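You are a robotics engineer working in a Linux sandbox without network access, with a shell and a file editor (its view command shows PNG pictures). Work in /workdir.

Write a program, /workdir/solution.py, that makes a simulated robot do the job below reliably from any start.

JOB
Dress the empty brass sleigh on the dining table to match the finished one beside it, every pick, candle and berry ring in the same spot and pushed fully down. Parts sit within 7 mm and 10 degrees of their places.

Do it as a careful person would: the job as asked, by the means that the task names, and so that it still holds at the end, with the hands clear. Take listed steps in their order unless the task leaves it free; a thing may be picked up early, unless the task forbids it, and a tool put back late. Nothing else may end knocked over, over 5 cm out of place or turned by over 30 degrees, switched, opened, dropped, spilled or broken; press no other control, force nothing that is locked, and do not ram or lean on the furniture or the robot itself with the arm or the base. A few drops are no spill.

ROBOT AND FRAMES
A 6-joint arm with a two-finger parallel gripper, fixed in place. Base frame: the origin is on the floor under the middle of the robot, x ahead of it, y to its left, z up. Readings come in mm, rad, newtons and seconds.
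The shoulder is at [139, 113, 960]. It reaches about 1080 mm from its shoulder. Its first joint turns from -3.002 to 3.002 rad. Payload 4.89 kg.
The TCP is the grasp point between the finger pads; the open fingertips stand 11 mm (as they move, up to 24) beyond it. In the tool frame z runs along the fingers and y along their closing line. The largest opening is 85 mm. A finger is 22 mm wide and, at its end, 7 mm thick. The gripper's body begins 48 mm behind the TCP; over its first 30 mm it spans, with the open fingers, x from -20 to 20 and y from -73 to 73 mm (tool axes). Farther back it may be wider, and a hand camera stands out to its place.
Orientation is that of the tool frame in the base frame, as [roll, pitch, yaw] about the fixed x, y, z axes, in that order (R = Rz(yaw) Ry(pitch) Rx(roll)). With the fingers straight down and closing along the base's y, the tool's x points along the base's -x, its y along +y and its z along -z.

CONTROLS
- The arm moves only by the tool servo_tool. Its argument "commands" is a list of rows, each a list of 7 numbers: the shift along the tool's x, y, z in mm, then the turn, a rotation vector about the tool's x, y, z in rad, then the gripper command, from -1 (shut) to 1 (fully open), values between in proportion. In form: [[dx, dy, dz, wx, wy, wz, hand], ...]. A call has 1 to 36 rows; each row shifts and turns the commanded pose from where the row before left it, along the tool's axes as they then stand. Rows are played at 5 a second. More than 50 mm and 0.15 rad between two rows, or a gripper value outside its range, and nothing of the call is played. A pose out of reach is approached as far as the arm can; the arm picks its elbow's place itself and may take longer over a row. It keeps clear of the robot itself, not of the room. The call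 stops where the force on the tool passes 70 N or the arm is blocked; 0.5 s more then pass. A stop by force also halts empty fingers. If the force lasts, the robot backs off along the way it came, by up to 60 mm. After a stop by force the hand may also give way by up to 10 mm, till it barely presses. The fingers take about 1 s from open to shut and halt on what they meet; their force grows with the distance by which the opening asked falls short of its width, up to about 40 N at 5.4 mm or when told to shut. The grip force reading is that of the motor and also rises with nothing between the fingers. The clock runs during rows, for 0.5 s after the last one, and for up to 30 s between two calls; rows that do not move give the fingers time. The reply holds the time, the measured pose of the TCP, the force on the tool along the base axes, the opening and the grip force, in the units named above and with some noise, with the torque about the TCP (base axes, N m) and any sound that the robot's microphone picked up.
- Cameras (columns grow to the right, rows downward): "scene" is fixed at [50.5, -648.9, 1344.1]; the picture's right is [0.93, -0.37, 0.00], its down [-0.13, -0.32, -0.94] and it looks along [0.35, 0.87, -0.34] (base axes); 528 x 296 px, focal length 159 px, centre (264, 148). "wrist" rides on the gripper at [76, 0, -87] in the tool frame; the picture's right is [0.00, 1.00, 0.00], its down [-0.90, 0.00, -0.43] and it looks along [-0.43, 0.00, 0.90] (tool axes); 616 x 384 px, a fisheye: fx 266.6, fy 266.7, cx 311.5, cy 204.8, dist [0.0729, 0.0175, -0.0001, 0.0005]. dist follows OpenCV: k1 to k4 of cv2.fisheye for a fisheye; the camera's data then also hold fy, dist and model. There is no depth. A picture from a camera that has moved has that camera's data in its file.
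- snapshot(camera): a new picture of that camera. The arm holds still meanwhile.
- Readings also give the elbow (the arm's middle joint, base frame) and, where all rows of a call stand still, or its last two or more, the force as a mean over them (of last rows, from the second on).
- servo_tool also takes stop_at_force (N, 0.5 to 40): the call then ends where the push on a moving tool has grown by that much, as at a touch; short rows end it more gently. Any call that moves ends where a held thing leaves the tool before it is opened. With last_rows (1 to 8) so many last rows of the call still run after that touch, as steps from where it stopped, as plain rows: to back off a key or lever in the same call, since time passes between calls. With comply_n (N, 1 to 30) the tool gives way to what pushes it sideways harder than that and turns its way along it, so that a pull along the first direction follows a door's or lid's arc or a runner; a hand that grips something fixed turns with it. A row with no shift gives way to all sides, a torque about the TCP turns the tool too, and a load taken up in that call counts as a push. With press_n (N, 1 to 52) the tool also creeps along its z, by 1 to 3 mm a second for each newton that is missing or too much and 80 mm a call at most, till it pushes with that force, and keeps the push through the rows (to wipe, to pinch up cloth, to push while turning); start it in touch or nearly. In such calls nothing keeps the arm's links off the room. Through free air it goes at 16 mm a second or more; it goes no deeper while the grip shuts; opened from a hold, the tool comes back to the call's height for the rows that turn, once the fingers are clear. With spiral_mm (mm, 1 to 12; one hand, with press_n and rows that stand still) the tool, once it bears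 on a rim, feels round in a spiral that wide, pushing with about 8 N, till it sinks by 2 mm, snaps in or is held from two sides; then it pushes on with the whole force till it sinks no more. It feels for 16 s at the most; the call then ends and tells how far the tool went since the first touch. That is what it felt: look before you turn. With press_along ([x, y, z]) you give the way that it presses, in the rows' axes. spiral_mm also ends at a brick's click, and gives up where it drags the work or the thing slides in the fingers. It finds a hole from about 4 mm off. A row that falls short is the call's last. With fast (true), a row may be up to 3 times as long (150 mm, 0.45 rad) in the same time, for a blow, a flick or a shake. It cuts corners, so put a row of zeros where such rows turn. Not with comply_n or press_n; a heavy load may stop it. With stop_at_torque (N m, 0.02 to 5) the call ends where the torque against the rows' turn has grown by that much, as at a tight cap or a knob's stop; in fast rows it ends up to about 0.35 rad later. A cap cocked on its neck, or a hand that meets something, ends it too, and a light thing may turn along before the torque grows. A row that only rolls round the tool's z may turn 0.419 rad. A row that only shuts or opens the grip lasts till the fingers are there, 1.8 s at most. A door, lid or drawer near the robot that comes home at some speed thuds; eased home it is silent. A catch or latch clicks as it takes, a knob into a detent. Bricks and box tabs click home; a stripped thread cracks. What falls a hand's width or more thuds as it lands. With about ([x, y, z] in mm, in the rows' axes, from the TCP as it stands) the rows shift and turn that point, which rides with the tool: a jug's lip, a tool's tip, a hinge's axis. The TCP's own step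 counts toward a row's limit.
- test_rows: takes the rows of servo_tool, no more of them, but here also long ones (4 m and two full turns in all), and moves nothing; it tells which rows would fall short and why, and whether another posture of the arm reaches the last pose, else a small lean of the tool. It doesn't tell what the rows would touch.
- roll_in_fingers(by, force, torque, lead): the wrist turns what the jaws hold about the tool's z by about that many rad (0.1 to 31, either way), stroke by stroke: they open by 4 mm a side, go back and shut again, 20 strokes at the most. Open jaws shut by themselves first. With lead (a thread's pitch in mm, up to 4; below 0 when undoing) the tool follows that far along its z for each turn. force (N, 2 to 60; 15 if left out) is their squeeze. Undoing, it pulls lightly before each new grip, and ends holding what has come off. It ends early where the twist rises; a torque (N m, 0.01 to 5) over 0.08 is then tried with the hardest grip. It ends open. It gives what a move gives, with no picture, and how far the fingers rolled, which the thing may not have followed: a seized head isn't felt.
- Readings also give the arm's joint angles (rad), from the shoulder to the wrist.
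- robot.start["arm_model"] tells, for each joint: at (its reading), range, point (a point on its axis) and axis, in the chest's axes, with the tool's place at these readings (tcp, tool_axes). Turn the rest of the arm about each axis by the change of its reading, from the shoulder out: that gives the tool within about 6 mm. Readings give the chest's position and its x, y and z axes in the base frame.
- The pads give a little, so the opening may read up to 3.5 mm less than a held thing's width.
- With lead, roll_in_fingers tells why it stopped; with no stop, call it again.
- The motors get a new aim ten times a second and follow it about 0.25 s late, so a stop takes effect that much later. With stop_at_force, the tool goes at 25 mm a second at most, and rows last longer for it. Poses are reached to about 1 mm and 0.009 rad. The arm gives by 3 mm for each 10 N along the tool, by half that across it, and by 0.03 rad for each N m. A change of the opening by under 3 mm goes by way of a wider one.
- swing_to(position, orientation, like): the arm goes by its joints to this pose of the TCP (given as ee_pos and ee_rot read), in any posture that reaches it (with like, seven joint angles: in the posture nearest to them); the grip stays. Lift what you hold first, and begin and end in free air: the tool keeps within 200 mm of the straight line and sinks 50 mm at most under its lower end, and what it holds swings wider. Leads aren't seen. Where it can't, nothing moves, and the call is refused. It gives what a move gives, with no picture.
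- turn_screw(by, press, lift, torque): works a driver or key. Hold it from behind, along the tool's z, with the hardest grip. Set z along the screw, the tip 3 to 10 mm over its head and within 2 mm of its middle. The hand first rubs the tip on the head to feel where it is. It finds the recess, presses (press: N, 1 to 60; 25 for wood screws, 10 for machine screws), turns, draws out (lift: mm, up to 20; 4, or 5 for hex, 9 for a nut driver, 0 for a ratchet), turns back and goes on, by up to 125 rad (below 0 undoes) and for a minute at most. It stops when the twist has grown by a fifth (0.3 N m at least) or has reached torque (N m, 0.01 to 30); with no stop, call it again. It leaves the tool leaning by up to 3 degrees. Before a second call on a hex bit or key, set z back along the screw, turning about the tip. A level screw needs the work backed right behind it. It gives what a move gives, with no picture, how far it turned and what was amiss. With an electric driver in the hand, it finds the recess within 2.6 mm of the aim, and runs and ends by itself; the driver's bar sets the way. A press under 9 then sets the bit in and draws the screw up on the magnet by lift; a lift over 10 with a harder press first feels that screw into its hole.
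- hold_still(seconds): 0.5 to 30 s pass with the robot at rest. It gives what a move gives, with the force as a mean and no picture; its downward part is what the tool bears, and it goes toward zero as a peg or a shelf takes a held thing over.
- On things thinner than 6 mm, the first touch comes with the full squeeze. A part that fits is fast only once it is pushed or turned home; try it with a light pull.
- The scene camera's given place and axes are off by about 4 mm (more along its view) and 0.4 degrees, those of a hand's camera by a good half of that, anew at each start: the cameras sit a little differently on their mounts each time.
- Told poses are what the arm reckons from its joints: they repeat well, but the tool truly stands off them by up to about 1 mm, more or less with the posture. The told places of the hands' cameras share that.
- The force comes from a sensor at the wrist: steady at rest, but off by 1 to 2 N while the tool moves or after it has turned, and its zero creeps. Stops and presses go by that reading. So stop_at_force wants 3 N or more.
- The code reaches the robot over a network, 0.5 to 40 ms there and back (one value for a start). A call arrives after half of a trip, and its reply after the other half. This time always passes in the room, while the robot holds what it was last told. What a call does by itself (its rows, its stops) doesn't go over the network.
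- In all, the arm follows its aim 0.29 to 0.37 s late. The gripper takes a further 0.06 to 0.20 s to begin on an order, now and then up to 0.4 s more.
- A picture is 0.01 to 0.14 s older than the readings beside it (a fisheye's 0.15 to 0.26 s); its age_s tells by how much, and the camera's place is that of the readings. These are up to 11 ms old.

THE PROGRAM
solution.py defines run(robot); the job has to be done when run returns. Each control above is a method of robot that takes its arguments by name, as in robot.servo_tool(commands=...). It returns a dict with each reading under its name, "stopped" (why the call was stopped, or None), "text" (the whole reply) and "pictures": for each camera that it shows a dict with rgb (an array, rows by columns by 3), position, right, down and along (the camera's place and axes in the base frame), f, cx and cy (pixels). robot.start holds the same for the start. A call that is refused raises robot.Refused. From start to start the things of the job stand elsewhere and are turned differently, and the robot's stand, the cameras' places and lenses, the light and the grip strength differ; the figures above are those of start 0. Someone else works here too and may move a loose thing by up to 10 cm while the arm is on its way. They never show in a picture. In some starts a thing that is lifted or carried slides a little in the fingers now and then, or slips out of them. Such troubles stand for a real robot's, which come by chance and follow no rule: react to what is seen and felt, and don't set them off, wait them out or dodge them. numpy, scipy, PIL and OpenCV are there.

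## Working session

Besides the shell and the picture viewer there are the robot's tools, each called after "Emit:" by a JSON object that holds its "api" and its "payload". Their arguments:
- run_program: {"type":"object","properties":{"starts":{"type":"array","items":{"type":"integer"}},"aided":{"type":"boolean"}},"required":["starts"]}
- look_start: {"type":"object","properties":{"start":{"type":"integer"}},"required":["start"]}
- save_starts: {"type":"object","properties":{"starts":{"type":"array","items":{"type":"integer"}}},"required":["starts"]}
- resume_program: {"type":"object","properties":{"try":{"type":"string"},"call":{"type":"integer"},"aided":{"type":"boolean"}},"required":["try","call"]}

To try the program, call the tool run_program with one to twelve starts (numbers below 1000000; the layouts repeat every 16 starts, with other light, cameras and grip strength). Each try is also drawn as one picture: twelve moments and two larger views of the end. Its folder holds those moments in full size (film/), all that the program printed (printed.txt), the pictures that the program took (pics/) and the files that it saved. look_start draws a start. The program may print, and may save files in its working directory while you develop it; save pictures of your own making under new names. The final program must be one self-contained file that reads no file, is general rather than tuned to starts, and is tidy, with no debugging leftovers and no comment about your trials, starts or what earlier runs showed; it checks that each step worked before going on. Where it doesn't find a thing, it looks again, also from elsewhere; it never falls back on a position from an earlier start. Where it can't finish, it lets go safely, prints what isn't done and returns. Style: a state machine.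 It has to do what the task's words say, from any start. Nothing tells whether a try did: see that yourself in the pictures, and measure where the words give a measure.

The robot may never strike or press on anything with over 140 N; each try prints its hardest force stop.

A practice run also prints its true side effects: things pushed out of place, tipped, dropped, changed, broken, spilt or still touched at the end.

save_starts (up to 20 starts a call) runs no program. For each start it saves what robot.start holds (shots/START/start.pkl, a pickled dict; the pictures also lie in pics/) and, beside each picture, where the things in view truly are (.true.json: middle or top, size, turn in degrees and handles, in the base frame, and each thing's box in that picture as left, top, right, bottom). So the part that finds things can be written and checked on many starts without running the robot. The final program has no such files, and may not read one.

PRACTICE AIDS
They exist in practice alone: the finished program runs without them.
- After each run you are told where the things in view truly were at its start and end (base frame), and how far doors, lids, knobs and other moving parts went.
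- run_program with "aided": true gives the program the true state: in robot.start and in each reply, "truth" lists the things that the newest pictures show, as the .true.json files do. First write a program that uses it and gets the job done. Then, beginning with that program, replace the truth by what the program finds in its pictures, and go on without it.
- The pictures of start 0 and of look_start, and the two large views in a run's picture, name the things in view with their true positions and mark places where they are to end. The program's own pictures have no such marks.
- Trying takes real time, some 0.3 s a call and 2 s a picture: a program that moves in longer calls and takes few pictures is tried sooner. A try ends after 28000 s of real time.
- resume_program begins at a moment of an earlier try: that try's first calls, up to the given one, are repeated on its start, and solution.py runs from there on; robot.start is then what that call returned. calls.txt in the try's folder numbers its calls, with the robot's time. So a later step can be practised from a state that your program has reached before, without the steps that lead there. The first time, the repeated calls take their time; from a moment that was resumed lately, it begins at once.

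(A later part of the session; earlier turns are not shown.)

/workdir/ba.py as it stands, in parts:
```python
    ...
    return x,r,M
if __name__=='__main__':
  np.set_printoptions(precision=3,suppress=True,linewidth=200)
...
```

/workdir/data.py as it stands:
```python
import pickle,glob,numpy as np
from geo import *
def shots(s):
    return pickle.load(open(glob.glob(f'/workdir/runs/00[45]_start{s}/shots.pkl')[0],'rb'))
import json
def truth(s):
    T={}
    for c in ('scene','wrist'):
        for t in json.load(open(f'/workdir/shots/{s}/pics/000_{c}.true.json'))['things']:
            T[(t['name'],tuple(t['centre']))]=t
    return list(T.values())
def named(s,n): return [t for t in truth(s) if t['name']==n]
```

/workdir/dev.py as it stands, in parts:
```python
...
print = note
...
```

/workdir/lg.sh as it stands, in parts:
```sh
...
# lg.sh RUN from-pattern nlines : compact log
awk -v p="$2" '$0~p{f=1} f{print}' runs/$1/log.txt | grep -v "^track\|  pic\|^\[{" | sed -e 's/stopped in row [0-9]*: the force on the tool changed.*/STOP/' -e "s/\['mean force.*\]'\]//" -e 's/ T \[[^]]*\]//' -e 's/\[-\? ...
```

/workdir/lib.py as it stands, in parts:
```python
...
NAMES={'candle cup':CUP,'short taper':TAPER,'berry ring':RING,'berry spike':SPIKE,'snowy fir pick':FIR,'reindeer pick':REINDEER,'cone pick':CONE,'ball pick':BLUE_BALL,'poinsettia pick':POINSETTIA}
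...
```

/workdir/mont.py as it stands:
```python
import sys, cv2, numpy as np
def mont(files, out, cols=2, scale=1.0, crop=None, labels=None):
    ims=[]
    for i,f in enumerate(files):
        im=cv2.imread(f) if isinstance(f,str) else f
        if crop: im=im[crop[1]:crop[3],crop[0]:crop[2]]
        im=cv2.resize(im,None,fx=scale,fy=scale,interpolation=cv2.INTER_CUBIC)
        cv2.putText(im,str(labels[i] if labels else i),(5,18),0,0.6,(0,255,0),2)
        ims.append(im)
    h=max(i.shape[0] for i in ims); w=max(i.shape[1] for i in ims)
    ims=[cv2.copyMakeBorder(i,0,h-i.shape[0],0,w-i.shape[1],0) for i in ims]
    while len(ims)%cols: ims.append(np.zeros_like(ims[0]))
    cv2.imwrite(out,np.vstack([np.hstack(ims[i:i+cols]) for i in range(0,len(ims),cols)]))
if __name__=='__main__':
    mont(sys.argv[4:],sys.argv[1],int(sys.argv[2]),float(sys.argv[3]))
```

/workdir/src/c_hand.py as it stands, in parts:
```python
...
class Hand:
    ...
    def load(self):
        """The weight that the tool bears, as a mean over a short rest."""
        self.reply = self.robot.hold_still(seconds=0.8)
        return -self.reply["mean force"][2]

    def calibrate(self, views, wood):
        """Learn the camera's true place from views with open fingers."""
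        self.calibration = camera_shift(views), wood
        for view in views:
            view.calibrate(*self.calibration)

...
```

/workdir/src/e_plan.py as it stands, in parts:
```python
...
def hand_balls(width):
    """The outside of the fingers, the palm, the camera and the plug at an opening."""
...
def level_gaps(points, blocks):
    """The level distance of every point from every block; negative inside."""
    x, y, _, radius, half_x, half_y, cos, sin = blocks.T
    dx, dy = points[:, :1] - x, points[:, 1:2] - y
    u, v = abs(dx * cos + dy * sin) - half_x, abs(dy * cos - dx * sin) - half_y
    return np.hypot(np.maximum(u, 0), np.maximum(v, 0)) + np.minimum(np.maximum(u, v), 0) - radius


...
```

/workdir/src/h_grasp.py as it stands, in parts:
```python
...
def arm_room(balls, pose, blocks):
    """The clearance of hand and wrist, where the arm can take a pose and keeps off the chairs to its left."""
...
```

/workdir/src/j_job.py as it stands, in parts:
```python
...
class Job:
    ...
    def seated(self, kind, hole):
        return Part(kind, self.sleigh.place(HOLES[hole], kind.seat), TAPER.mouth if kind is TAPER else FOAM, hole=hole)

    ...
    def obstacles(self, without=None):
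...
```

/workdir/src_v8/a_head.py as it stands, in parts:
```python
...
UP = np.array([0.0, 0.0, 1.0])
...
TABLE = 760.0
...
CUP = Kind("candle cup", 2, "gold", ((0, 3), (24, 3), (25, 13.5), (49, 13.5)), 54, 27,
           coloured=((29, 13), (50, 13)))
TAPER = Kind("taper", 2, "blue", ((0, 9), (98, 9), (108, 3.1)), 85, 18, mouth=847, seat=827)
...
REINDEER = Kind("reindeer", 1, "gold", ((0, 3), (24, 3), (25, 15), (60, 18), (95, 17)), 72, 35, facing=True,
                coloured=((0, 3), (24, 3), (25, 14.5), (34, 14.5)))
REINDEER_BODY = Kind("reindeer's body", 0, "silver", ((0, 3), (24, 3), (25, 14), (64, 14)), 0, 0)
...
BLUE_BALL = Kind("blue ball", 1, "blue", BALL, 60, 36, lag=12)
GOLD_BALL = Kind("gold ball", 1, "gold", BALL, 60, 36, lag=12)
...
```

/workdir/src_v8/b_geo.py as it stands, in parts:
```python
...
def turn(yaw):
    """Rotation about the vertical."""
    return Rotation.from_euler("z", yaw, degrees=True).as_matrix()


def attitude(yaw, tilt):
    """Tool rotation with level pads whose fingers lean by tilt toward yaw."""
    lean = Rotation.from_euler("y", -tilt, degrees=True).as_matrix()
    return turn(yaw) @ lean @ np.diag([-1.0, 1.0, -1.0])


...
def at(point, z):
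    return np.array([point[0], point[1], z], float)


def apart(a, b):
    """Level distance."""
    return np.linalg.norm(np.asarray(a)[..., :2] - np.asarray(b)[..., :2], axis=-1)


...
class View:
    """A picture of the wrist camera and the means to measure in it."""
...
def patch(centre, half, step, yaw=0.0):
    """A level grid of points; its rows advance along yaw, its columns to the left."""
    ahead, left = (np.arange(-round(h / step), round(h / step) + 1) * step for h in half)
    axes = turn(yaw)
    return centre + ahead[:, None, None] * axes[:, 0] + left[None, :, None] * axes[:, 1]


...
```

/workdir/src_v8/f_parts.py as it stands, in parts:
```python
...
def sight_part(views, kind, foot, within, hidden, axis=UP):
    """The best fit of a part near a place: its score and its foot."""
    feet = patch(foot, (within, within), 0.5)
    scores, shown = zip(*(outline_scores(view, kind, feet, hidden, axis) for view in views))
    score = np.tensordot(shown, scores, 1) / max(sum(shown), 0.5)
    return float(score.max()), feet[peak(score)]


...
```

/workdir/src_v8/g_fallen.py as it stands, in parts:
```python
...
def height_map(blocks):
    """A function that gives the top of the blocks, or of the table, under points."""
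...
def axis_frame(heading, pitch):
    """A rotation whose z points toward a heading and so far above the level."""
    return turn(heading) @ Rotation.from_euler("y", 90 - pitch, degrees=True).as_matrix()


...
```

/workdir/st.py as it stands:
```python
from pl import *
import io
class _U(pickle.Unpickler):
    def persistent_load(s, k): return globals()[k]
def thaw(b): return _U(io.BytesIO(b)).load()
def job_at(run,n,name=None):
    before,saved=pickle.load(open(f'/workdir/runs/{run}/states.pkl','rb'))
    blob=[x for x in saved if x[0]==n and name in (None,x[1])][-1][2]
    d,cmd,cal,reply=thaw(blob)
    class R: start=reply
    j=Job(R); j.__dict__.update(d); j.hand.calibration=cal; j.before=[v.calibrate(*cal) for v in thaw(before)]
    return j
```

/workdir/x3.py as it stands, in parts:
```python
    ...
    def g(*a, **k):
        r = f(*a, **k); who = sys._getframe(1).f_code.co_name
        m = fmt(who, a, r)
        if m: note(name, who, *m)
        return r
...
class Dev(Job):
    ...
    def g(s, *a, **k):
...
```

```bash
cd /workdir && for s in 102; do echo == $s; grep -v "^  #\|  pic\|find_tip\|see_foot\|sight_part\|find_rings" runs/041_start$s/log.txt | awk '/INJECT/{f=8} /STATE retrieve/{f=9} /STATE (straighten|follow)/{f=4} f>0{print;f--}' | sed -e 's/np.False_/F/g; s/np.True_/T/g; s/False/F/g; s/True/T/g' | cut -c1-250 | uniq; done
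```

```text
== 102
INJECT candle cup [687.8, -218.6, 899.1] 4 17
STATE dropped candle cup 7 tries 0 @ 51
The candle cup has slipped out.
STATE search candle cup 7 tries 0 @ 53
fit_fallen find_fallen candle cup 0.72 head [725.48, -254.06, 773.8] axis [0.54, 0.84, 0.03]
STATE retrieve candle cup 7 tries 0 @ 87
TRUE [('candle cup', [719.0, -264.0, 773.0], 90)] fit [718.67, -264.54, 773.48] 88.54
grasps retrieve 0 []
Trouble: there is no room to take the candle cup.
STATE retrieve candle cup 7 tries 0 @ 87
TRUE [('candle cup', [719.0, -264.0, 773.0], 90)] fit [718.67, -264.54, 773.48] 88.54
grasps retrieve 0 []
Trouble: there is no room to take the candle cup.
STATE retrieve candle cup 7 tries 0 @ 87
TRUE [('candle cup', [719.0, -264.0, 773.0], 90)] fit [718.67, -264.54, 773.48] 88.54
grasps retrieve 0 []
Trouble: there is no room to take the candle cup.
STATE retrieve candle cup 7 tries 0 @ 87
TRUE [('candle cup', [719.0, -264.0, 773.0], 90)] fit [718.67, -264.54, 773.48] 88.54
grasps retrieve 0 []
Trouble: there is no room to take the candle cup.
STATE locate candle cup 7 tries 0 @ 87
STATE grasp candle cup 7 tries 0 @ 93
STATE carry candle cup 7 tries 0 tilt 30 lean [-0.5, 0.0, 0.0] held [27.25, -0.07, 46.62] @ 102
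STATE align candle cup 7 tries 0 @ 106
STATE insert candle cup 7 tries 0 tilt 30 lean [-0.5, 0.0, 0.0] held [27.66, -0.52, 46.39] @ 108
STATE retrieve candle cup 10 tries 0 @ 114
TRUE [('candle cup', [719.0, -264.0, 773.0], 90)] fit [718.67, -264.54, 773.48] 88.54
grasps retrieve 0 []
Trouble: there is no room to take the candle cup.
STATE retrieve candle cup 10 tries 0 @ 114
TRUE [('candle cup', [719.0, -264.0, 773.0], 90)] fit [718.67, -264.54, 773.48] 88.54
grasps retrieve 0 []
Trouble: there is no room to take the candle cup.
STATE retrieve candle cup 10 tries 0 @ 114
TRUE [('candle cup', [719.0, -264.0, 773.0], 90)] fit [718.67, -264.54, 773.48] 88.54
grasps retrieve 0 []
Trouble: there is no room to take the candle cup.
STATE retrieve candle cup 10 tries 0 @ 114
TRUE [('candle cup', [719.0, -264.0, 773.0], 90)] fit [718.67, -264.54, 773.48] 88.54
grasps retrieve 0 []
Trouble: there is no room to take the candle cup.
STATE retrieve candle cup 10 tries 0 @ 114
TRUE [('candle cup', [719.0, -264.0, 773.0], 90)] fit [718.67, -264.54, 773.48] 88.54
grasps retrieve 0 []
Trouble: there is no room to take the candle cup.
STATE retrieve candle cup 10 tries 0 @ 114
TRUE [('candle cup', [719.0, -264.0, 773.0], 90)] fit [718.67, -264.54, 773.48] 88.54
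grasps retrieve 0 []
Trouble: there is no room to take the candle cup.
STATE retrieve candle cup 10 tries 0 @ 114
TRUE [('candle cup', [719.0, -264.0, 773.0], 90)] fit [718.67, -264.54, 773.48] 88.54
grasps retrieve 0 []
Trouble: there is no room to take the candle cup.
STATE retrieve candle cup 10 tries 0 @ 114
TRUE [('candle cup', [719.0, -264.0, 773.0], 90)] fit [718.67, -264.54, 773.48] 88.54
grasps retrieve 0 []
Trouble: there is no room to take the candle cup.
STATE locate taper 7 tries 0 @ 114
STATE grasp taper 7 tries 0 @ 119
STATE carry taper 7 tries 0 tilt 30 lean [-0.5, 0.0, 0.0] held [42.21, -0.48, 73.2] @ 128
STATE align taper 7 tries 0 @ 132
STATE insert taper 7 tries 0 tilt 30 lean [-0.5, 0.0, 0.0] held [43.54, -0.87, 72.44] @ 134
INJECT gold ball [671.5, -394.7, 936.1] 3 13
STATE dropped gold ball 1 tries 0 @ 394
The gold ball has slipped out.
STATE search gold ball 1 tries 0 @ 396
fit_fallen find_fallen candle cup 0.65 head [650.38, -295.94, 805.29] axis [-0.22, -0.48, -0.85]
fit_fallen find_fallen candle cup 0.7 head [725.21, -253.26, 773.87] axis [0.63, 0.78, -0.03]
fit_fallen find_fallen candle cup 0.39 head [651.89, -292.59, 801.49] axis [0.01, 0.12, -0.99]
fit_fallen find_fallen gold ball 0.51 head [649.6, -295.75, 805.71] axis [0.33, -0.62, 0.71]
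STATE retrieve gold ball 1 tries 0 @ 430
TRUE [('ball pick', [655.0, -281.0, 797.0], 71)] fit [644.26, -285.91, 794.29] 44.45
grasps retrieve 12 [(45, F), (45, F), (60, F), (60, F), (35, F), (35, F)] [649.56, -295.69, 813.71] [0.0, -0.01, -1.0] [-0.88, -0.48, 0.0] [0, 0, 8]
resting_pose resting_pose [667.79, -597.27, 784.28] [0.5, -0.29, -0.82] axis [-0.85, 0.49, 0.17]
STATE lay_down gold ball 1 tries 0 @ 442
resting_pose resting_pose [668.19, -597.51, 784.97] [0.5, -0.29, -0.82] axis [-0.85, 0.49, 0.17]
STATE search gold ball 1 tries 0 @ 448
fit_fallen find_fallen candle cup 0.58 head [676.92, -608.29, 775.77] axis [-0.14, 0.97, 0.22]
fit_fallen find_fallen candle cup 0.7 head [725.42, -253.84, 773.76] axis [0.58, 0.82, -0.02]
STATE retrieve gold ball 1 tries 0 @ 482
TRUE [('ball pick', [680.0, -624.0, 773.0], 71)] fit [679.75, -624.77, 773.11] 72.45
grasps retrieve 10 [(45, T), (35, T), (75, F), (60, F), (60, F), (75, F)] [675.54, -604.89, 787.7] [0.1, -0.45, -0.89] [-0.98, -0.21, 0.0] [0, 0, 11]
STATE carry gold ball 1 tries 0 tilt 45 lean [-1.34, 0.0, 0.0] held [35.91, -0.56, 46.24] @ 494
STATE align gold ball 1 tries 0 @ 498
STATE insert gold ball 1 tries 0 tilt 45 lean [-1.34, 0.0, 0.0] held [35.59, -0.58, 46.58] @ 502
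STATE release gold ball 1 tries 0 tilt 45 lean [-1.34, 0.0, 0.0] held [35.59, -0.58, 46.58] @ 504
STATE verify gold ball 1 tries 0 @ 507
STATE search gold ball 1 tries 0 @ 508
STATE retrieve gold ball 1 tries 0 @ 542
TRUE [] fit [781.26, -349.95, 854.86] 114.26
grasps retrieve 8 [(120, F), (120, F), (135, F), (135, F), (105, F), (105, F)] [783.34, -354.09, 867.39] [0.04, -0.09, -0.99] [0.89, 0.45, 0.0] [-8, 0, 20]
resting_pose resting_pose [639.53, -588.45, 787.91] [0.32, 0.56, -0.77] axis [0.49, 0.85, 0.17]
STATE lay_down gold ball 1 tries 0 @ 554
resting_pose resting_pose [638.84, -589.11, 786.93] [0.32, 0.56, -0.77] axis [0.49, 0.85, 0.17]
STATE search gold ball 1 tries 0 @ 560
fit_fallen find_fallen candle cup 0.95 head [648.26, -573.81, 775.58] axis [-0.38, -0.9, 0.2]
fit_fallen find_fallen candle cup 0.71 head [724.89, -254.01, 773.88] axis [0.53, 0.85, 0.03]
STATE retrieve gold ball 1 tries 0 @ 595
TRUE [('candle cup', [719.0, -264.0, 773.0], 90)] fit [717.75, -266.28, 773.16] 74.47
grasps retrieve 0 []
Trouble: there is no room to take the gold ball.
STATE retrieve gold ball 1 tries 0 @ 595
TRUE [('candle cup', [719.0, -264.0, 773.0], 90)] fit [717.75, -266.28, 773.16] 74.47
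grasps retrieve 0 []
Trouble: there is no room to take the gold ball.
STATE retrieve gold ball 1 tries 0 @ 595
TRUE [('candle cup', [719.0, -264.0, 773.0], 90)] fit [717.75, -266.28, 773.16] 74.47
grasps retrieve 0 []
Trouble: there is no room to take the gold ball.
STATE retrieve gold ball 1 tries 0 @ 595
TRUE [('candle cup', [719.0, -264.0, 773.0], 90)] fit [717.75, -266.28, 773.16] 74.47
grasps retrieve 0 []
Trouble: there is no room to take the gold ball.
STATE locate poinsettia 2 tries 0 @ 595
STATE grasp poinsettia 2 tries 0 @ 601
STATE carry poinsettia 2 tries 0 tilt 30 lean [-1.34, 0.0, 0.0] held [30.26, 0.0, 61.99] @ 610
STATE align poinsettia 2 tries 0 @ 614
STATE insert poinsettia 2 tries 0 tilt 30 lean [-1.34, 0.0, 0.0] held [31.26, -0.65, 61.42] @ 616
STATE retrieve candle cup 10 tries 0 @ 693
TRUE [('ball pick', [655.0, -562.0, 773.0], 71)] fit [652.98, -562.96, 772.88] 74.52
grasps retrieve 14 [(45, T), (35, T), (60, F), (90, F), (105, F), (90, F)] [638.93, -584.84, 795.58] [0.37, 0.38, -0.85] [0.91, -0.33, 0.25] [-3, 0, 19]
STATE carry candle cup 10 tries 0 tilt 45 lean [-1.34, 0.0, 0.0] held [28.78, -0.1, 50.8] @ 705
STATE follow candle cup 10 tries 1 @ 709
STATE carry candle cup 10 tries 1 tilt 45 lean [-1.34, 0.0, 0.0] held [28.78, -0.1, 50.8] @ 718
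STATE align candle cup 10 tries 1 @ 722
Trouble: the foot of the candle cup does not show.
STATE retrieve candle cup 10 tries 1 @ 775
TRUE [('ball pick', [688.0, -603.0, 773.0], 71)] fit [686.39, -601.75, 772.5] 69.88
grasps retrieve 8 [(45, T), (35, T), (75, F), (60, F), (35, F), (60, F)] [667.75, -588.37, 789.19] [0.34, -0.25, -0.91] [-0.58, -0.81, 0.0] [0, 0, 11]
STATE carry candle cup 10 tries 0 tilt 45 lean [-1.34, 0.0, 0.0] held [31.07, -1.02, 41.87] @ 787
STATE align candle cup 10 tries 0 @ 792
Trouble: the foot of the candle cup does not show.
STATE lay_down candle cup 10 tries 0 @ 805
resting_pose resting_pose [624.87, -566.33, 795.26] [0.5, -0.29, -0.82] axis [-0.85, 0.49, 0.17]
STATE search candle cup 10 tries 0 @ 812
STATE retrieve candle cup 10 tries 0 @ 846
TRUE [('ball pick', [650.0, -581.0, 773.0], 71)] fit [648.64, -580.27, 772.46] 69.37
grasps retrieve 9 [(35, T), (45, T), (45, F), (60, F), (35, F), (75, F)] [627.4, -568.15, 788.41] [0.49, -0.28, -0.83] [-0.5, -0.87, 0.0] [0, 0, 11]
STATE carry candle cup 10 tries 0 tilt 35 lean [-1.34, 0.0, 0.0] held [25.47, 0.3, 46.71] @ 858
STATE align candle cup 10 tries 0 @ 863
Trouble: the foot of the candle cup does not show.
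STATE lay_down candle cup 10 tries 0 @ 877
resting_pose resting_pose [629.25, -568.36, 792.5] [0.62, -0.35, -0.71] axis [-0.85, 0.49, 0.17]
STATE search candle cup 10 tries 0 @ 885
STATE retrieve candle cup 10 tries 0 @ 919
TRUE [('ball pick', [658.0, -584.0, 773.0], 71)] fit [655.61, -583.19, 772.41] 68.85
grasps retrieve 9 [(45, T), (35, T), (60, F), (75, F), (45, F), (60, F)] [631.95, -573.96, 794.61] [0.45, -0.03, -0.89] [-0.54, -0.81, -0.24] [0, 0, 17]
STATE carry candle cup 10 tries 0 tilt 45 lean [-1.34, 0.0, 0.0] held [30.64, 0.22, 48.04] @ 931
STATE follow candle cup 10 tries 1 @ 935
STATE carry candle cup 10 tries 1 tilt 45 lean [-1.34, 0.0, 0.0] held [30.64, 0.22, 48.04] @ 944
STATE align candle cup 10 tries 1 @ 948
STATE straighten candle cup 10 tries 1 @ 953
STATE straighten candle cup 10 tries 1 @ 960
STATE insert candle cup 10 tries 1 tilt 43.8 lean [-1.34, 0.0, 0.0] held [38.84, 0.07, 59.48] @ 963
STATE probe candle cup 10 tries 2 @ 966
STATE align candle cup 10 tries 2 @ 970
STATE straighten candle cup 10 tries 2 @ 974
STATE carry candle cup 10 tries 3 tilt 33.32 lean [-1.34, 0.0, 0.0] held [37.12, 0.31, 70.91] @ 982
STATE align candle cup 10 tries 3 @ 986
STATE insert candle cup 10 tries 3 tilt 33.32 lean [-1.34, 0.0, 0.0] held [37.31, 0.32, 70.79] @ 988
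STATE straighten candle cup 10 tries 4 @ 995
STATE insert candle cup 10 tries 4 tilt 21.74 lean [-1.34, 0.0, 0.0] held [30.95, -0.15, 96.46] @ 998
STATE release candle cup 10 tries 4 tilt 21.74 lean [-1.34, 0.84, 0.0] held [30.95, -0.15, 96.46] @ 1000
STATE verify candle cup 10 tries 4 @ 1003
STATE retrieve gold ball 1 tries 4 @ 1038
TRUE [('ball pick', [820.0, -95.0, 773.0], 71)] fit [804.16, -89.82, 803.81] 55.35
grasps retrieve 2 [(45, F), (45, F)] [781.7, -89.72, 825.87] [0.71, -0.11, -0.69] [0.7, 0.05, 0.71] [-8, 0, 20]
resting_pose resting_pose [687.17, -650.67, 798.7] [0.2, -0.54, -0.82] axis [-0.34, 0.93, 0.17]
STATE search gold ball 1 tries 0 @ 1051
fit_fallen find_fallen candle cup 0.64 head [725.16, -254.75, 773.51] axis [0.56, 0.83, -0.0]
fit_fallen find_fallen candle cup 0.39 head [790.75, -97.52, 817.9] axis [-0.2, -0.94, -0.26]
fit_fallen find_fallen candle cup 0.14 head [900.4, -365.96, 845.94] axis [-0.39, -0.01, 0.92]
fit_fallen find_fallen berry ring 1.03 head [706.58, -538.47, 765.0] axis [0.0, 0.0, 1.0]
STATE retrieve gold ball 1 tries 0 @ 1085
TRUE [('ball pick', [820.0, -95.0, 773.0], 71)] fit [799.73, -90.25, 807.15] 51.08
grasps retrieve 4 [(45, F), (45, F), (35, F), (35, F)] [778.8, -85.71, 830.23] [0.65, -0.25, -0.72] [0.74, -0.02, 0.67] [-8, 0, 20]
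resting_pose resting_pose [687.17, -650.67, 798.7] [0.2, -0.54, -0.82] axis [-0.34, 0.93, 0.17]
STATE search gold ball 1 tries 0 @ 1098
fit_fallen find_fallen candle cup 0.37 head [789.98, -97.35, 817.98] axis [-0.17, -0.95, -0.28]
fit_fallen find_fallen candle cup 0.66 head [724.91, -254.8, 774.67] axis [0.5, 0.86, 0.1]
fit_fallen find_fallen candle cup 0.1 head [909.09, -377.4, 812.71] axis [-0.29, -0.28, -0.92]
fit_fallen find_fallen berry ring 0.94 head [707.11, -537.87, 765.0] axis [0.0, 0.0, 1.0]
STATE retrieve gold ball 1 tries 0 @ 1132
TRUE [('ball pick', [820.0, -95.0, 773.0], 71)] fit [801.08, -88.72, 807.17] 53.73
grasps retrieve 4 [(45, F), (35, F), (35, F), (45, F)] [779.13, -86.53, 829.63] [0.69, -0.17, -0.7] [0.72, 0.01, 0.7] [-8, 0, 20]
resting_pose resting_pose [687.17, -650.67, 798.7] [0.2, -0.54, -0.82] axis [-0.34, 0.93, 0.17]
STATE search gold ball 1 tries 0 @ 1145
fit_fallen find_fallen candle cup 0.7 head [725.1, -254.18, 773.9] axis [0.61, 0.79, -0.03]
fit_fallen find_fallen candle cup 0.38 head [789.27, -97.44, 821.6] axis [-0.52, -0.75, 0.41]
fit_fallen find_fallen candle cup 0.09 head [910.61, -377.13, 813.06] axis [-0.09, -0.27, -0.96]
fit_fallen find_fallen berry ring 1.0 head [706.66, -537.64, 765.0] axis [0.0, 0.0, 1.0]
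STATE retrieve gold ball 1 tries 0 @ 1179
TRUE [('ball pick', [820.0, -95.0, 773.0], 71)] fit [800.7, -89.07, 807.12] 53.12
grasps retrieve 4 [(35, F), (45, F), (35, F), (45, F)] [777.75, -89.11, 831.01] [0.69, -0.03, -0.72] [-0.72, 0.01, -0.69] [8, 0, 20]
resting_pose resting_pose [685.95, -647.32, 797.53] [0.24, -0.66, -0.71] axis [-0.34, 0.93, 0.17]
STATE search gold ball 1 tries 0 @ 1192
fit_fallen find_fallen candle cup 0.7 head [725.34, -254.75, 773.79] axis [0.52, 0.85, 0.02]
fit_fallen find_fallen candle cup 0.39 head [790.3, -97.51, 817.62] axis [-0.18, -0.95, -0.26]
fit_fallen find_fallen candle cup 0.09 head [909.99, -378.27, 812.72] axis [0.34, 0.31, 0.89]
fit_fallen find_fallen berry ring 0.94 head [707.14, -537.84, 765.0] axis [0.0, 0.0, 1.0]
```

```bash
cd /workdir && for s in 105; do echo == $s; grep -v "^  #\|find_rings" runs/041_start$s/log.txt | grep -v "  pic" | awk '/INJECT cone/{f=50} f>0{print;f--}' | sed -e 's/np.False_/F/g; s/np.True_/T/g; s/False/F/g; s/True/T/g' | cut -c1-220 | uniq; done; python3 - <<'E'
import pickle
S=pickle.load(open('/workdir/runs/041_start105/shots.pkl','rb'))
last=None
for i,d in enumerate(S):
    c=[(t['centre'],t.get('tilt')) for t in d['truth'] if 'cone' in t['name'] and t['centre'][1]>-480]
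    if c and c!=last: print(i,d['call'],d['tag'],c); last=c
E
```

```text
== 105
INJECT cone [663.1, -243.6, 875.2] 0 11
STATE dropped cone 3 tries 0 @ 440
The cone has slipped out.
STATE search cone 3 tries 0 @ 442
STATE locate cone 3 tries 0 @ 476
sight_part locate cone 0.58 [680.75, -252.15, 765.3] off 14.6
sight_part locate cone 0.62 [678.75, -246.65, 765.3] off 5.85
STATE grasp cone 3 tries 0 @ 487
sight_part take cone 0.58 [686.75, -240.15, 765.3] off 10.31
STATE carry cone 3 tries 0 tilt 30 lean [-0.5, 0.0, 0.0] held [26.3, 0.03, 56.25] @ 496
STATE align cone 3 tries 0 @ 500
find_tip see_foot exp [769.65, -323.33, 832.23] hole [768.54, -322.49, 823.0] seen [776.1, -314.6, 832.23]
STATE straighten cone 3 tries 0 @ 502
find_tip see_foot exp [769.09, -322.81, 833.33] hole [768.25, -322.2, 823.0] seen [769.59, -322.4, 833.33]
STATE insert cone 3 tries 0 tilt 23.86 lean [-0.5, 0.0, 0.0] held [20.42, 9.32, 59.54] @ 505
STATE release cone 3 tries 0 tilt 23.86 lean [-0.5, 0.0, 0.0] held [20.42, 9.32, 59.54] @ 507
STATE straighten cone 3 tries 0 @ 507
STATE verify cone 3 tries 0 @ 512
sight_part verify cone 0.28 [778.37, -325.78, 798.0] off 10.59
STATE search cone 3 tries 0 @ 513
fit_fallen find_fallen berry ring 0.82 head [679.57, -576.8, 765.0] axis [0.0, 0.0, 1.0]
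fit_fallen find_fallen cone 0.03 head [761.37, -327.89, 867.75] axis [-0.44, 0.2, 0.88]
STATE search cone 3 tries 0 @ 547
fit_fallen find_fallen berry ring 0.95 head [680.1, -577.17, 765.0] axis [0.0, 0.0, 1.0]
fit_fallen find_fallen cone 0.08 head [760.86, -322.96, 867.31] axis [-0.49, 0.08, 0.87]
STATE search cone 3 tries 0 @ 582
fit_fallen find_fallen berry ring 0.81 head [679.52, -576.49, 765.0] axis [0.0, 0.0, 1.0]
fit_fallen find_fallen cone 0.03 head [759.87, -327.52, 867.11] axis [-0.41, 0.29, 0.86]
STATE locate blue ball 4 tries 0 @ 617
sight_part locate blue ball 0.93 [675.25, -312.35, 765.3] off 2.69
STATE grasp blue ball 4 tries 0 @ 623
sight_part take blue ball 0.91 [678.25, -312.35, 765.3] off 3.0
STATE carry blue ball 4 tries 0 tilt 30 lean [-0.5, 0.0, 0.0] held [24.83, -0.37, 55.16] @ 632
STATE align blue ball 4 tries 0 @ 636
find_tip see_foot exp [766.72, -274.47, 832.21] hole [765.25, -274.66, 823.0] seen [763.93, -273.71, 832.21]
STATE insert blue ball 4 tries 0 tilt 30 lean [-0.5, 0.0, 0.0] held [27.2, 0.58, 53.81] @ 638
STATE align blue ball 4 tries 1 @ 641
find_tip see_foot exp [765.97, -274.67, 832.36] hole [765.43, -274.51, 823.0] seen [765.51, -274.7, 832.36]
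STATE insert blue ball 4 tries 1 tilt 30 lean [-0.5, 0.0, 0.0] held [27.34, 0.58, 53.14] @ 643
STATE release blue ball 4 tries 1 tilt 30 lean [-0.5, 0.0, 0.0] held [27.34, 0.58, 53.14] @ 645
STATE verify blue ball 4 tries 1 @ 648
sight_part verify blue ball 0.92 [766.54, -274.58, 798.0] off 1.0
STATE locate gold ball 1 tries 1 @ 649
sight_part locate gold ball 0.51 [676.24, -379.06, 765.3] off 1.5
STATE grasp gold ball 1 tries 1 @ 654
sight_part take gold ball 0.48 [675.24, -378.56, 765.3] off 1.12
STATE carry gold ball 1 tries 0 tilt 30 lean [-0.5, 0.0, 0.0] held [24.86, 0.06, 54.72] @ 663
STATE align gold ball 1 tries 0 @ 667
find_tip see_foot exp [776.93, -419.59, 831.79] hole [775.47, -418.27, 823.0] seen [777.73, -418.39, 831.79]
STATE insert gold ball 1 tries 0 tilt 30 lean [-0.5, 0.0, 0.0] held [25.24, 1.44, 54.5] @ 669
0 5 look_from<look_round [([669.0, -243.0, 804.0], 0)]
120 415 carry<g [([669.0, -244.0, 804.0], 0)]
125 448 look_from<search [([669.0, -250.0, 815.0], 11)]
143 500 carry<g [([757.0, -321.0, 895.0], 12)]
144 502 align<g [([757.0, -321.0, 882.0], 12)]
145 505 align<g [([756.0, -322.0, 885.0], 1)]
146 513 verify<g [([755.0, -321.0, 861.0], 0)]
147 519 look_from<search [([755.0, -321.0, 861.0], 1)]
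196 643 align<g [([724.0, -424.0, 778.0], 90)]
```

```bash
cd /workdir && awk '/STATE retrieve gold ball 1 tries 0 @ 482/{f=40} f>0{print;f--}' runs/041_start102/log.txt | sed -e 's/stopped in row [0-9]*: the force on the tool changed.*/STOP/' -e "s/\['mean force.*\]'\]//" -e 's/ T \[[^]]*\]//' | cut -c1-170; python3 - <<'E'
import pickle
S=pickle.load(open('/workdir/runs/041_start102/shots.pkl','rb'))
for i,d in enumerate(S):
    if 490<d['call']<520: print(i,d['call'],d['tag'],[(t['centre'],t['yaw'],t.get('tilt')) for t in d['truth'] if 'ball p' in t['name'] and -500<t['centre'][1]<-250])
E
cat lib.py | head -60; cat t85.py
```

```text
STATE retrieve gold ball 1 tries 0 @ 482
TRUE [('ball pick', [680.0, -624.0, 773.0], 71)] fit [679.75, -624.77, 773.11] 72.45
grasps retrieve 10 [(45, True), (35, True), (75, False), (60, False), (60, False), (75, False)] [675.54, -604.89, 787.7] [0.1, -0.45, -0.89] [-0.98, -0.21, 0.0] [0, 0, 11
  # 483 travel<rise t 784.8 [616.2, -674.7, 980.5] [-3.138, 0.361, -3.138] F [1.1, 0.9, 0.1] w 85.2 0.1  
  # 484 travel<rise t 785.6 [616.5, -674.8, 999.6] [-3.14, 0.356, -3.138] F [1.1, 0.3, -0.7] w 85.2 0.0  
  # 485 travel<rise t 787.0 [640.5, -550.1, 1000.4] [-3.14, 0.257, 3.14] F [1.7, 0.4, -0.5] w 85.2 0.1  
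  # 486 travel<rise t 788.7 [640.1, -550.1, 1099.9] [-3.14, 0.264, 3.14] F [1.3, 0.6, -1.0] w 85.2 0.1  
  # 487 grip<rise t 789.9 [640.1, -550.1, 1099.8] [-3.14, 0.264, 3.14] F [1.7, 0.6, -0.8] w 85.2 0.1  
  # 488 grip<retrieve t 791.7 [640.1, -550.1, 1099.8] [-3.14, 0.264, 3.14] F [1.3, 0.7, -0.7] w 49.9 0.1  
  # 489 travel<retrieve t 794.0 [639.5, -548.6, 833.9] [-3.14, 0.264, 3.14] F [1.6, 0.6, -0.7] w 49.9 0.0  
  # 490 travel<retrieve t 797.8 [672.5, -587.5, 833.4] [-3.14, -0.478, -1.363] F [4.5, 3.0, -0.3] w 49.9 0.1  
  # 491 travel<retrieve t 799.5 [671.4, -586.7, 823.0] [-3.138, -0.478, -1.365] F [0.0, -0.4, 0.2] w 49.9 0.2  
  # 492 retrieve<g t 802.3 [675.0, -604.7, 787.3] [-3.138, -0.478, -1.365] F [0.0, 0.1, 0.5] w 49.9 0.1  
  # 493 grip<close t 803.9 [674.9, -604.6, 787.4] [-3.138, -0.478, -1.365] F [0.4, -0.1, 0.3] w 35.6 38.9  
  # 494 retrieve<g t 806.4 [674.9, -604.7, 826.7] [-3.138, -0.478, -1.365] F [0.3, -0.2, -0.9] w 35.6 38.6  
STATE carry gold ball 1 tries 0 tilt 45 lean [-1.34, 0.0, 0.0] held [35.91, -0.56, 46.24] @ 494
  # 495 travel<carry t 808.1 [675.2, -604.7, 967.2] [-3.138, -0.476, -1.365] F [-0.2, 0.1, -0.8] w 35.6 39.1  
  # 496 travel<carry t 813.8 [785.9, -352.8, 966.4] [-3.136, 0.782, 2.1] F [-5.6, -3.4, 0.7] w 35.6 38.9  
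  # 497 travel<carry t 817.6 [785.2, -353.2, 901.1] [3.141, 0.79, 2.087] F [0.0, 0.2, 0.2] w 35.6 39.3  
  pic 120 carry<g
STATE align gold ball 1 tries 0 @ 498
  # 499 align<g t 819.5 [784.6, -352.5, 886.6] [3.141, 0.79, 2.087] F [0.0, -0.2, -0.2] w 35.6 38.5  
  pic 121 align<g
find_tip see_foot exp [788.41, -360.2, 829.08] hole [786.92, -359.08, 823.0] seen [788.73, -360.81, 829.08]
  # 501 align<g t 821.0 [782.6, -351.9, 886.6] [3.141, 0.79, 2.087] F [0.1, 0.3, -0.4] w 35.6 38.7  
  pic 122 align<g
find_tip see_foot exp [786.82, -360.21, 829.28] hole [786.96, -359.33, 823.0] seen [786.72, -360.01, 829.28]
STATE insert gold ball 1 tries 0 tilt 45 lean [-1.34, 0.0, 0.0] held [35.59, -0.58, 46.58] @ 502
  # 503 set_down<insert t 822.3 [783.3, -351.0, 881.5] [3.141, 0.79, 2.087] F [-0.5, -0.4, 0.0] w 35.6 39.3  
  # 504 set_down<insert t 824.8 [783.0, -351.1, 855.3] [3.141, 0.79, 2.087] F [0.1, 0.8, 0.9] w 35.6 38.6 STOP
STATE release gold ball 1 tries 0 tilt 45 lean [-1.34, 0.0, 0.0] held [35.59, -0.58, 46.58] @ 504
  # 505 release<g t 826.2 [782.9, -351.0, 855.2] [3.141, 0.794, 2.086] F [-0.1, 0.5, 5.3] w 35.6 38.9  
  # 506 grip<let_go t 828.3 [782.9, -351.0, 855.3] [3.141, 0.794, 2.086] F [0.2, 0.1, -0.4] w 42.5 0.1  
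  # 507 let_go<release t 829.9 [782.8, -350.9, 881.9] [3.141, 0.794, 2.086] F [0.6, 0.1, -1.0] w 42.5 0.1  
STATE verify gold ball 1 tries 0 @ 507
  pic 123 verify<g
sight_part verify gold ball 0.64 [791.47, -365.46, 798.0] off 7.5
STATE search gold ball 1 tries 0 @ 508
  # 509 travel<rise t 831.5 [783.0, -351.1, 1000.4] [3.141, 0.794, 2.086] F [0.4, 0.2, 0.0] w 42.5 0.0  
  # 510 travel<rise t 834.1 [640.3, -350.6, 1000.2] [-3.142, 0.267, 3.14] F [2.0, 1.0, -1.1] w 42.5 0.0  
120 498 carry<g [([790.0, -361.0, 878.0], -69.0, 2)]
121 500 align<g [([789.0, -360.0, 863.0], -69.0, 2)]
122 502 align<g [([787.0, -360.0, 863.0], -69.0, 2)]
123 508 verify<g [([788.0, -360.0, 832.0], -69.0, 0)]
124 514 look_from<search [([788.0, -360.0, 832.0], -69.0, 0)]
125 516 look_from<search [([788.0, -360.0, 832.0], -69.0, 0)]
126 518 look_from<search [([788.0, -360.0, 832.0], -69.0, 0)]
import glob,pickle,json,os
for f in sorted(glob.glob('/workdir/src/*.py')): exec(compile(open(f).read(),f,'exec'))
from data import shots,truth,named
from mont import mont
np.set_printoptions(precision=2,suppress=True,linewidth=200)
NAMES={'candle cup':CUP,'short taper':TAPER,'berry ring':RING,'berry spike':SPIKE,'snowy fir pick':FIR,'reindeer pick':REINDEER,'cone pick':CONE,'ball pick':BLUE_BALL,'poinsettia pick':POINSETTIA}
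def tparts(T):
    P=[]
    for t in T:
        if t['name'] in NAMES:
            f=np.array([*t['centre'][:2],t['foot_top_z'][0]],float)
            if t['name']=='reindeer pick': f[:2]-=2*turn(t['yaw'])[:2,0]
            if abs(f[2]-RACK_FLOOR)<2: f[2]=RACK_FLOOR
            P.append(Part(NAMES[t['name']],f,t['yaw']+90))
    B=[p for p in P if p.kind is BLUE_BALL]
    if len(B)==2: min(B,key=lambda p:p.foot[1]).kind=GOLD_BALL
    return P
def views(S,cal=None):
    V=[View(d,d['opening']) for d in S]; W=[v for v in V if v.opening>83][:cal or 99]
    sh=camera_shift(W); ref=table_colour(W[:3])
    return [v.calibrate(sh,ref) for v in V]
def paint(v):
    C=dict(gold=(0,200,255),blue=(255,0,0),brown=(255,0,255),grey=(120,120,120),white=(255,255,255),wreath=(0,255,0))
    im=sum(v.colours[k][...,None]*np.array(c) for k,c in C.items())+(1-v.colours['free'])[...,None]*(v.rgb[...,::-1]*[.5,.5,1]+[0,0,50])
    return np.clip(im,0,255).astype(np.uint8)[::-1,::-1].copy()
def load(run):
    S=pickle.load(open(f'/workdir/runs/{run}/shots.pkl','rb')); V=[View(d,d['opening']) for d in S]
    W=[v for v,d in zip(V,S) if v.opening>83 and ('survey' in d['tag'] or 'look_' in d['tag'])][:10]
    cal=camera_shift(W),table_colour(W[:3])
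    return S,V,cal
def outline(im,v,kind,foot,hidden,col,axis=UP):
    d,c=silhouette(v,kind,foot,axis,hidden); m=cv2.resize(d,None,fx=3,fy=3,interpolation=cv2.INTER_LINEAR)>-0.5
    cs,_=cv2.findContours(m.astype(np.uint8),cv2.RETR_LIST,cv2.CHAIN_APPROX_NONE); cv2.drawContours(im,cs,-1,col,1,offset=tuple(int(x) for x in c*3))
def big(v,colour=None):
    im=v.rgb[...,::-1] if colour is None else np.dstack([v.colours[colour]*255]*2+[np.maximum(v.colours[colour]*255,(1-v.colours['free'])*120)]).astype(np.uint8)
    return cv2.resize(np.ascontiguousarray(im),None,fx=3,fy=3,interpolation=cv2.INTER_LINEAR)
def cut(im,v,pt,h=(150,200)):
    u=(v.project(pt)*3).astype(int); im=cv2.copyMakeBorder(im,300,300,300,300,0); u+=300
    return im[u[1]-h[1]:u[1]+h[1],u[0]-h[0]:u[0]+h[0]][::-1,::-1].copy()
RUNS={0:'011_start0',1:'011_start1',2:'011_start2',3:'012_start3',4:'011_start4',5:'011_start5',6:'011_start6',7:'012_start7',8:'012_start8',9:'013_start25',10:'013_start10',11:'012_start11',12:'013_start12',13:'013_start13',14:'012_start14',15:'013_start15'}
def replay(run):
    """A Job after its survey, from the saved pictures."""
    import copyreg
    K={k.name:k for k in ORDER}; globals()['kind_named']=kind_named; copyreg.pickle(Kind,lambda k:(kind_named,(k.name,)))
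    f=f'/workdir/runs/{run}/job2.pkl'
    class R: start=dict(ee_pos=[0,0,0],ee_rot=[0,0,0],opening=85.1)
    j=Job(R); KEYS='sleigh model racks card parts stock plan'.split()
    if not os.path.exists(f):
        S=iter(pickle.load(open(f'/workdir/runs/{run}/shots.pkl','rb')))
        j.hand.play=lambda *a,**k: True
        R.snapshot=lambda camera:dict(pictures=dict(wrist=next(S)))
        j.survey()
        pickle.dump(({k:getattr(j,k) for k in KEYS},j.hand.calibration),open(f,'wb'))
    d,j.hand.calibration=pickle.load(open(f,'rb')); j.__dict__.update(d)
    return j
def kind_named(n): return {k.name:k for k in ORDER}[n]
def searches(run):
    """The job, its survey's views, and the views of each search with the truth."""
    j=replay(run); S=pickle.load(open(f'/workdir/runs/{run}/shots.pkl','rb')); mk=lambda d:View(d,d['opening']).calibrate(*j.hand.calibration)
    n=open(f'runs/{run}/log.txt').read().count('STATE survey'); j.before=[mk(d) for d in S[15*n-15:15*n]]; I=[i for i,d in enumerate(S) if 'search' in d['tag']]
from st import *
import time
j=job_at('031_start207',33); P,_=pics('030_start207'); P=P[1:]
j.parts=[j.seated(k,h) for k,h in j.plan if h!=10]+[p for p in j.parts if p.kind is TAPER and p.foot[0]>820]+[p for p in j.parts if p.kind is RING and p.foot[1]>-500]
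base=list(j.parts)
for first in (117,132):
    j.parts=list(base); V=[view(d,85).calibrate(*j.hand.calibration) for d in P[first:first+15]]
    j.find_lost(V,CUP); part=j.part=j.parts[-1]; print(part.head,part.axis)
    table = block(j.racks[1][0].origin + (380, 0, 0), TABLE - 2.5, half=(500, 1000))
    t=time.time(); ways=grasps(part,np.vstack([near(j.obstacles(part), part.head, 330), table]),0); print(time.time()-t)
    for w in ways[:5]:
        t=time.time(); held=j.held_at(w.pose); r=j.resting_pose(held)
        print(w.tilt,w.final,w.pose[1][:,2],w.pose[1][:,0],'->',r and (r[0],r[1]@held[1]),round(time.time()-t))
```

```bash
cd /workdir && cat st.py pl.py; cat > t90.py <<'E'
from st import *
import sys,collections
D=collections.defaultdict(list)
for run in sys.argv[1:]:
    S=pickle.load(open(f'runs/{run}/shots.pkl','rb'))
    _,saved=pickle.load(open(f'runs/{run}/states.pkl','rb'))
    calls=[n for n,name,_ in saved if name=='search']
    for n in calls[::max(1,len(calls)//4)]:
        j=job_at(run,n); G=[d for d in S if d['call']>n and 'search' in d['tag']][:15]
        V=[View(d,d['opening']).calibrate(*j.hand.calibration) for d in G]
        T=[t for d in G for t in d['truth']]
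        for kind,hole in j.plan:
            s=j.seated(kind,hole)
            tr=[t for t in T if NAMES.get(t['name']) is (BLUE_BALL if kind is GOLD_BALL else kind) and apart(t['centre'],s.foot)<9 and abs(t['foot_top_z'][0]-kind.seat)<4]
            if kind is CUP and any(NAMES.get(t['name']) is TAPER and apart(t['centre'],s.foot)<9 for t in T): continue
            r=[]
            for VV in (V[3:6],V[:7]):
                sc,f=sight_part(VV,kind,s.foot,8,s.hidden); r+=[sc,apart(f,s.foot)]
            if kind is REINDEER:
                sc,f=sight_part(V[3:6],REINDEER_BODY,s.foot,8,s.hidden); D['body',bool(tr)].append([sc,apart(f,s.foot)]*2)
            D[kind.name,bool(tr)].append(r)
for k in sorted(D):
    a=np.array(D[k]); q=[0,10,50,100] if k[1] else [0,50,90,100]
    print(k,len(a),*[np.percentile(a[:,i],q).round(2 if i%2==0 else 1) for i in range(4)])
E
python3 t90.py 041_start10{0,1,2,3,4,5}
```

```text
from pl import *
import io
class _U(pickle.Unpickler):
    def persistent_load(s, k): return globals()[k]
def thaw(b): return _U(io.BytesIO(b)).load()
def job_at(run,n,name=None):
    before,saved=pickle.load(open(f'/workdir/runs/{run}/states.pkl','rb'))
    blob=[x for x in saved if x[0]==n and name in (None,x[1])][-1][2]
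    d,cmd,cal,reply=thaw(blob)
    class R: start=reply
    j=Job(R); j.__dict__.update(d); j.hand.calibration=cal; j.before=[v.calibrate(*cal) for v in thaw(before)]
    return j
from lib import *
from PIL import Image
def pics(run):
    out=[]
    T={int(l.split()[0]):float(l.split()[1]) for l in open(f'runs/{run}/calls.txt')}
    for f in sorted(glob.glob(f'runs/{run}/pics/*_wrist.json'),key=lambda f:int(os.path.basename(f).split('_')[0])):
        d=json.load(open(f)); d['n']=int(os.path.basename(f).split('_')[0]); d['file']=f[:-5]+'.png'; out.append(d)
    return out,T
def view(d,opening=40):
    d=dict(d); d['rgb']=np.array(Image.open(d['file']).convert('RGB')); return View(d,opening)
('berry ring', False) 46 [0.   0.   0.18 0.31] [ 0.   8.1 10.8 11.3] [0.   0.   0.11 0.25] [ 1.   8.  11.1 11.3]
('berry ring', True) 8 [0.22 0.22 0.24 0.31] [0.  0.7 1.5 8.1] [0.15 0.15 0.16 0.21] [0.  0.7 1.5 8.1]
('berry spike', False) 24 [-0.    0.03  0.06  0.06] [ 3.2  8.7 10.4 11.3] [0.   0.01 0.03 0.04] [ 4.6  8.5 11.3 11.3]
('berry spike', True) 30 [0.41 0.42 0.52 0.59] [1.  1.1 3.9 5.8] [0.29 0.36 0.45 0.57] [0.  1.1 3.6 6.5]
('blue ball', False) 15 [0. 0. 0. 0.] [11.3 11.3 11.3 11.3] [0. 0. 0. 0.] [11.3 11.3 11.3 11.3]
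('blue ball', True) 12 [0.85 0.86 0.88 0.89] [0.  1.  1.2 2.2] [0.81 0.81 0.85 0.86] [0.  1.  1.6 2.7]
('body', False) 13 [0.05 0.06 0.08 0.08] [ 0.   8.7 11.3 11.3] [0.05 0.06 0.08 0.08] [ 0.   8.7 11.3 11.3]
('body', True) 14 [0.07 0.08 0.11 0.21] [ 8.   9.8 11.3 11.3] [0.07 0.08 0.11 0.21] [ 8.   9.8 11.3 11.3]
('candle cup', False) 27 [0.   0.   0.02 0.03] [ 1.8  9.2 11.3 11.3] [-0.    0.    0.01  0.02] [ 0.   9.2 11.3 11.3]
('candle cup', True) 9 [0.4  0.47 0.54 0.63] [1.5 1.5 2.5 4.1] [0.28 0.37 0.5  0.55] [1.5 1.6 2.5 3.4]
('cone', False) 17 [0.   0.   0.   0.28] [ 4.9 11.3 11.3 11.3] [0.   0.   0.   0.19] [ 4.  10.6 11.3 11.3]
('cone', True) 10 [0.64 0.66 0.68 0.75] [0.  0.9 1.8 4. ] [0.64 0.64 0.68 0.74] [0.  0.9 2.2 4.5]
('fir', False) 24 [-0.    0.    0.01  0.01] [ 0.   4.7 10.3 11.3] [-0.01  0.    0.    0.01] [ 3.2  8.4 10.9 11.3]
('fir', True) 30 [0.51 0.57 0.68 0.71] [0.5 1.8 3.5 9.2] [0.56 0.58 0.65 0.69] [1.5 2.1 3.6 9.4]
('gold ball', False) 18 [0.   0.   0.02 0.02] [ 1.4  8.   9.9 11.3] [-0.    0.    0.02  0.02] [ 5.5  8.9 11.3 11.3]
('gold ball', True) 9 [0.56 0.57 0.61 0.67] [1.  1.3 2.1 6. ] [0.47 0.47 0.53 0.63] [1.  1.1 1.6 6. ]
('poinsettia', False) 35 [-0.    0.    0.01  0.02] [ 1.1  8.4 11.3 11.3] [-0.    0.    0.01  0.02] [ 2.9 10.6 11.3 11.3]
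('poinsettia', True) 19 [0.41 0.41 0.47 0.62] [1.  1.1 2.  6. ] [0.35 0.36 0.44 0.57] [1.  1.1 2.1 6.5]
('reindeer', False) 13 [0. 0. 0. 0.] [ 5.8  8.  10.2 10.6] [0. 0. 0. 0.] [ 5.1  9.2 11.  11.3]
('reindeer', True) 14 [0.22 0.22 0.3  0.44] [0.  1.1 2.9 8. ] [0.21 0.22 0.32 0.42] [0.  0.5 2.  7.5]
('taper', False) 36 [0. 0. 0. 0.] [ 6.5 11.3 11.3 11.3] [0. 0. 0. 0.] [ 4.5 11.3 11.3 11.3]
('taper', True) 18 [0.7  0.72 0.77 0.79] [1.  1.  1.6 8.1] [0.67 0.69 0.72 0.77] [0.  1.1 1.8 8.4]
```

```bash
cd /workdir && cat > t91.py <<'E'
from st import *
import sys
def draw(j,extra=(),name='v/a.png',marks=()):
    B=j.obstacles(j.part); g=height_map(B); P=patch(np.array([800.,-300,0]),(300,650),1); H=g(P)
    im=cv2.applyColorMap(np.uint8(np.clip((H-760)*1.5,0,255)),cv2.COLORMAP_TURBO); 
    px=lambda p:(int(p[1]+950),int(p[0]-500))
    r=j.racks[1][0].origin; cv2.line(im,(0,int(r[0]-72-500)),(1300,int(r[0]-72-500)),(255,255,255),1)
    for p,d,c in marks: cv2.circle(im,px(p),2,c,-1); cv2.line(im,px(p),px(p+d),c,1)
    return im[::-1,::-1]
if __name__=='__main__':
    ims=[]
    for run,n in (('041_start101',113),('041_start102',87)):
        j=job_at(run,n,'retrieve'); B=j.obstacles(j.part); kind=CUP; hand=hand_balls(41); M=[]
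        rail=at(j.racks[1][0].origin,TABLE); spots=patch(rail+(48,-130,0),(72,330),12).reshape(-1,3); spots=spots[level_gaps(spots,B).min(axis=1)>25]
        for s in spots:
            for h in range(0,360,10):
                R=axis_frame(h,0)@attitude(0,45); p=s+12*turn(h)[:,0]+13.5*UP-17*R[:,2]
                later=min(arm_room(hand,(p-b*R[:,2],R),B) for b in (0,40))
                if later>2: M.append((s,6*turn(h)[:,0],(255,255,255) if later>6 else (0,0,255)))
        ims.append(draw(j,marks=M+[(j.part.head,-30*j.part.axis,(0,255,255))]))
    cv2.imwrite('v/a.png',np.vstack(ims))
E
python3 t91.py
```

```text
(no output)
```

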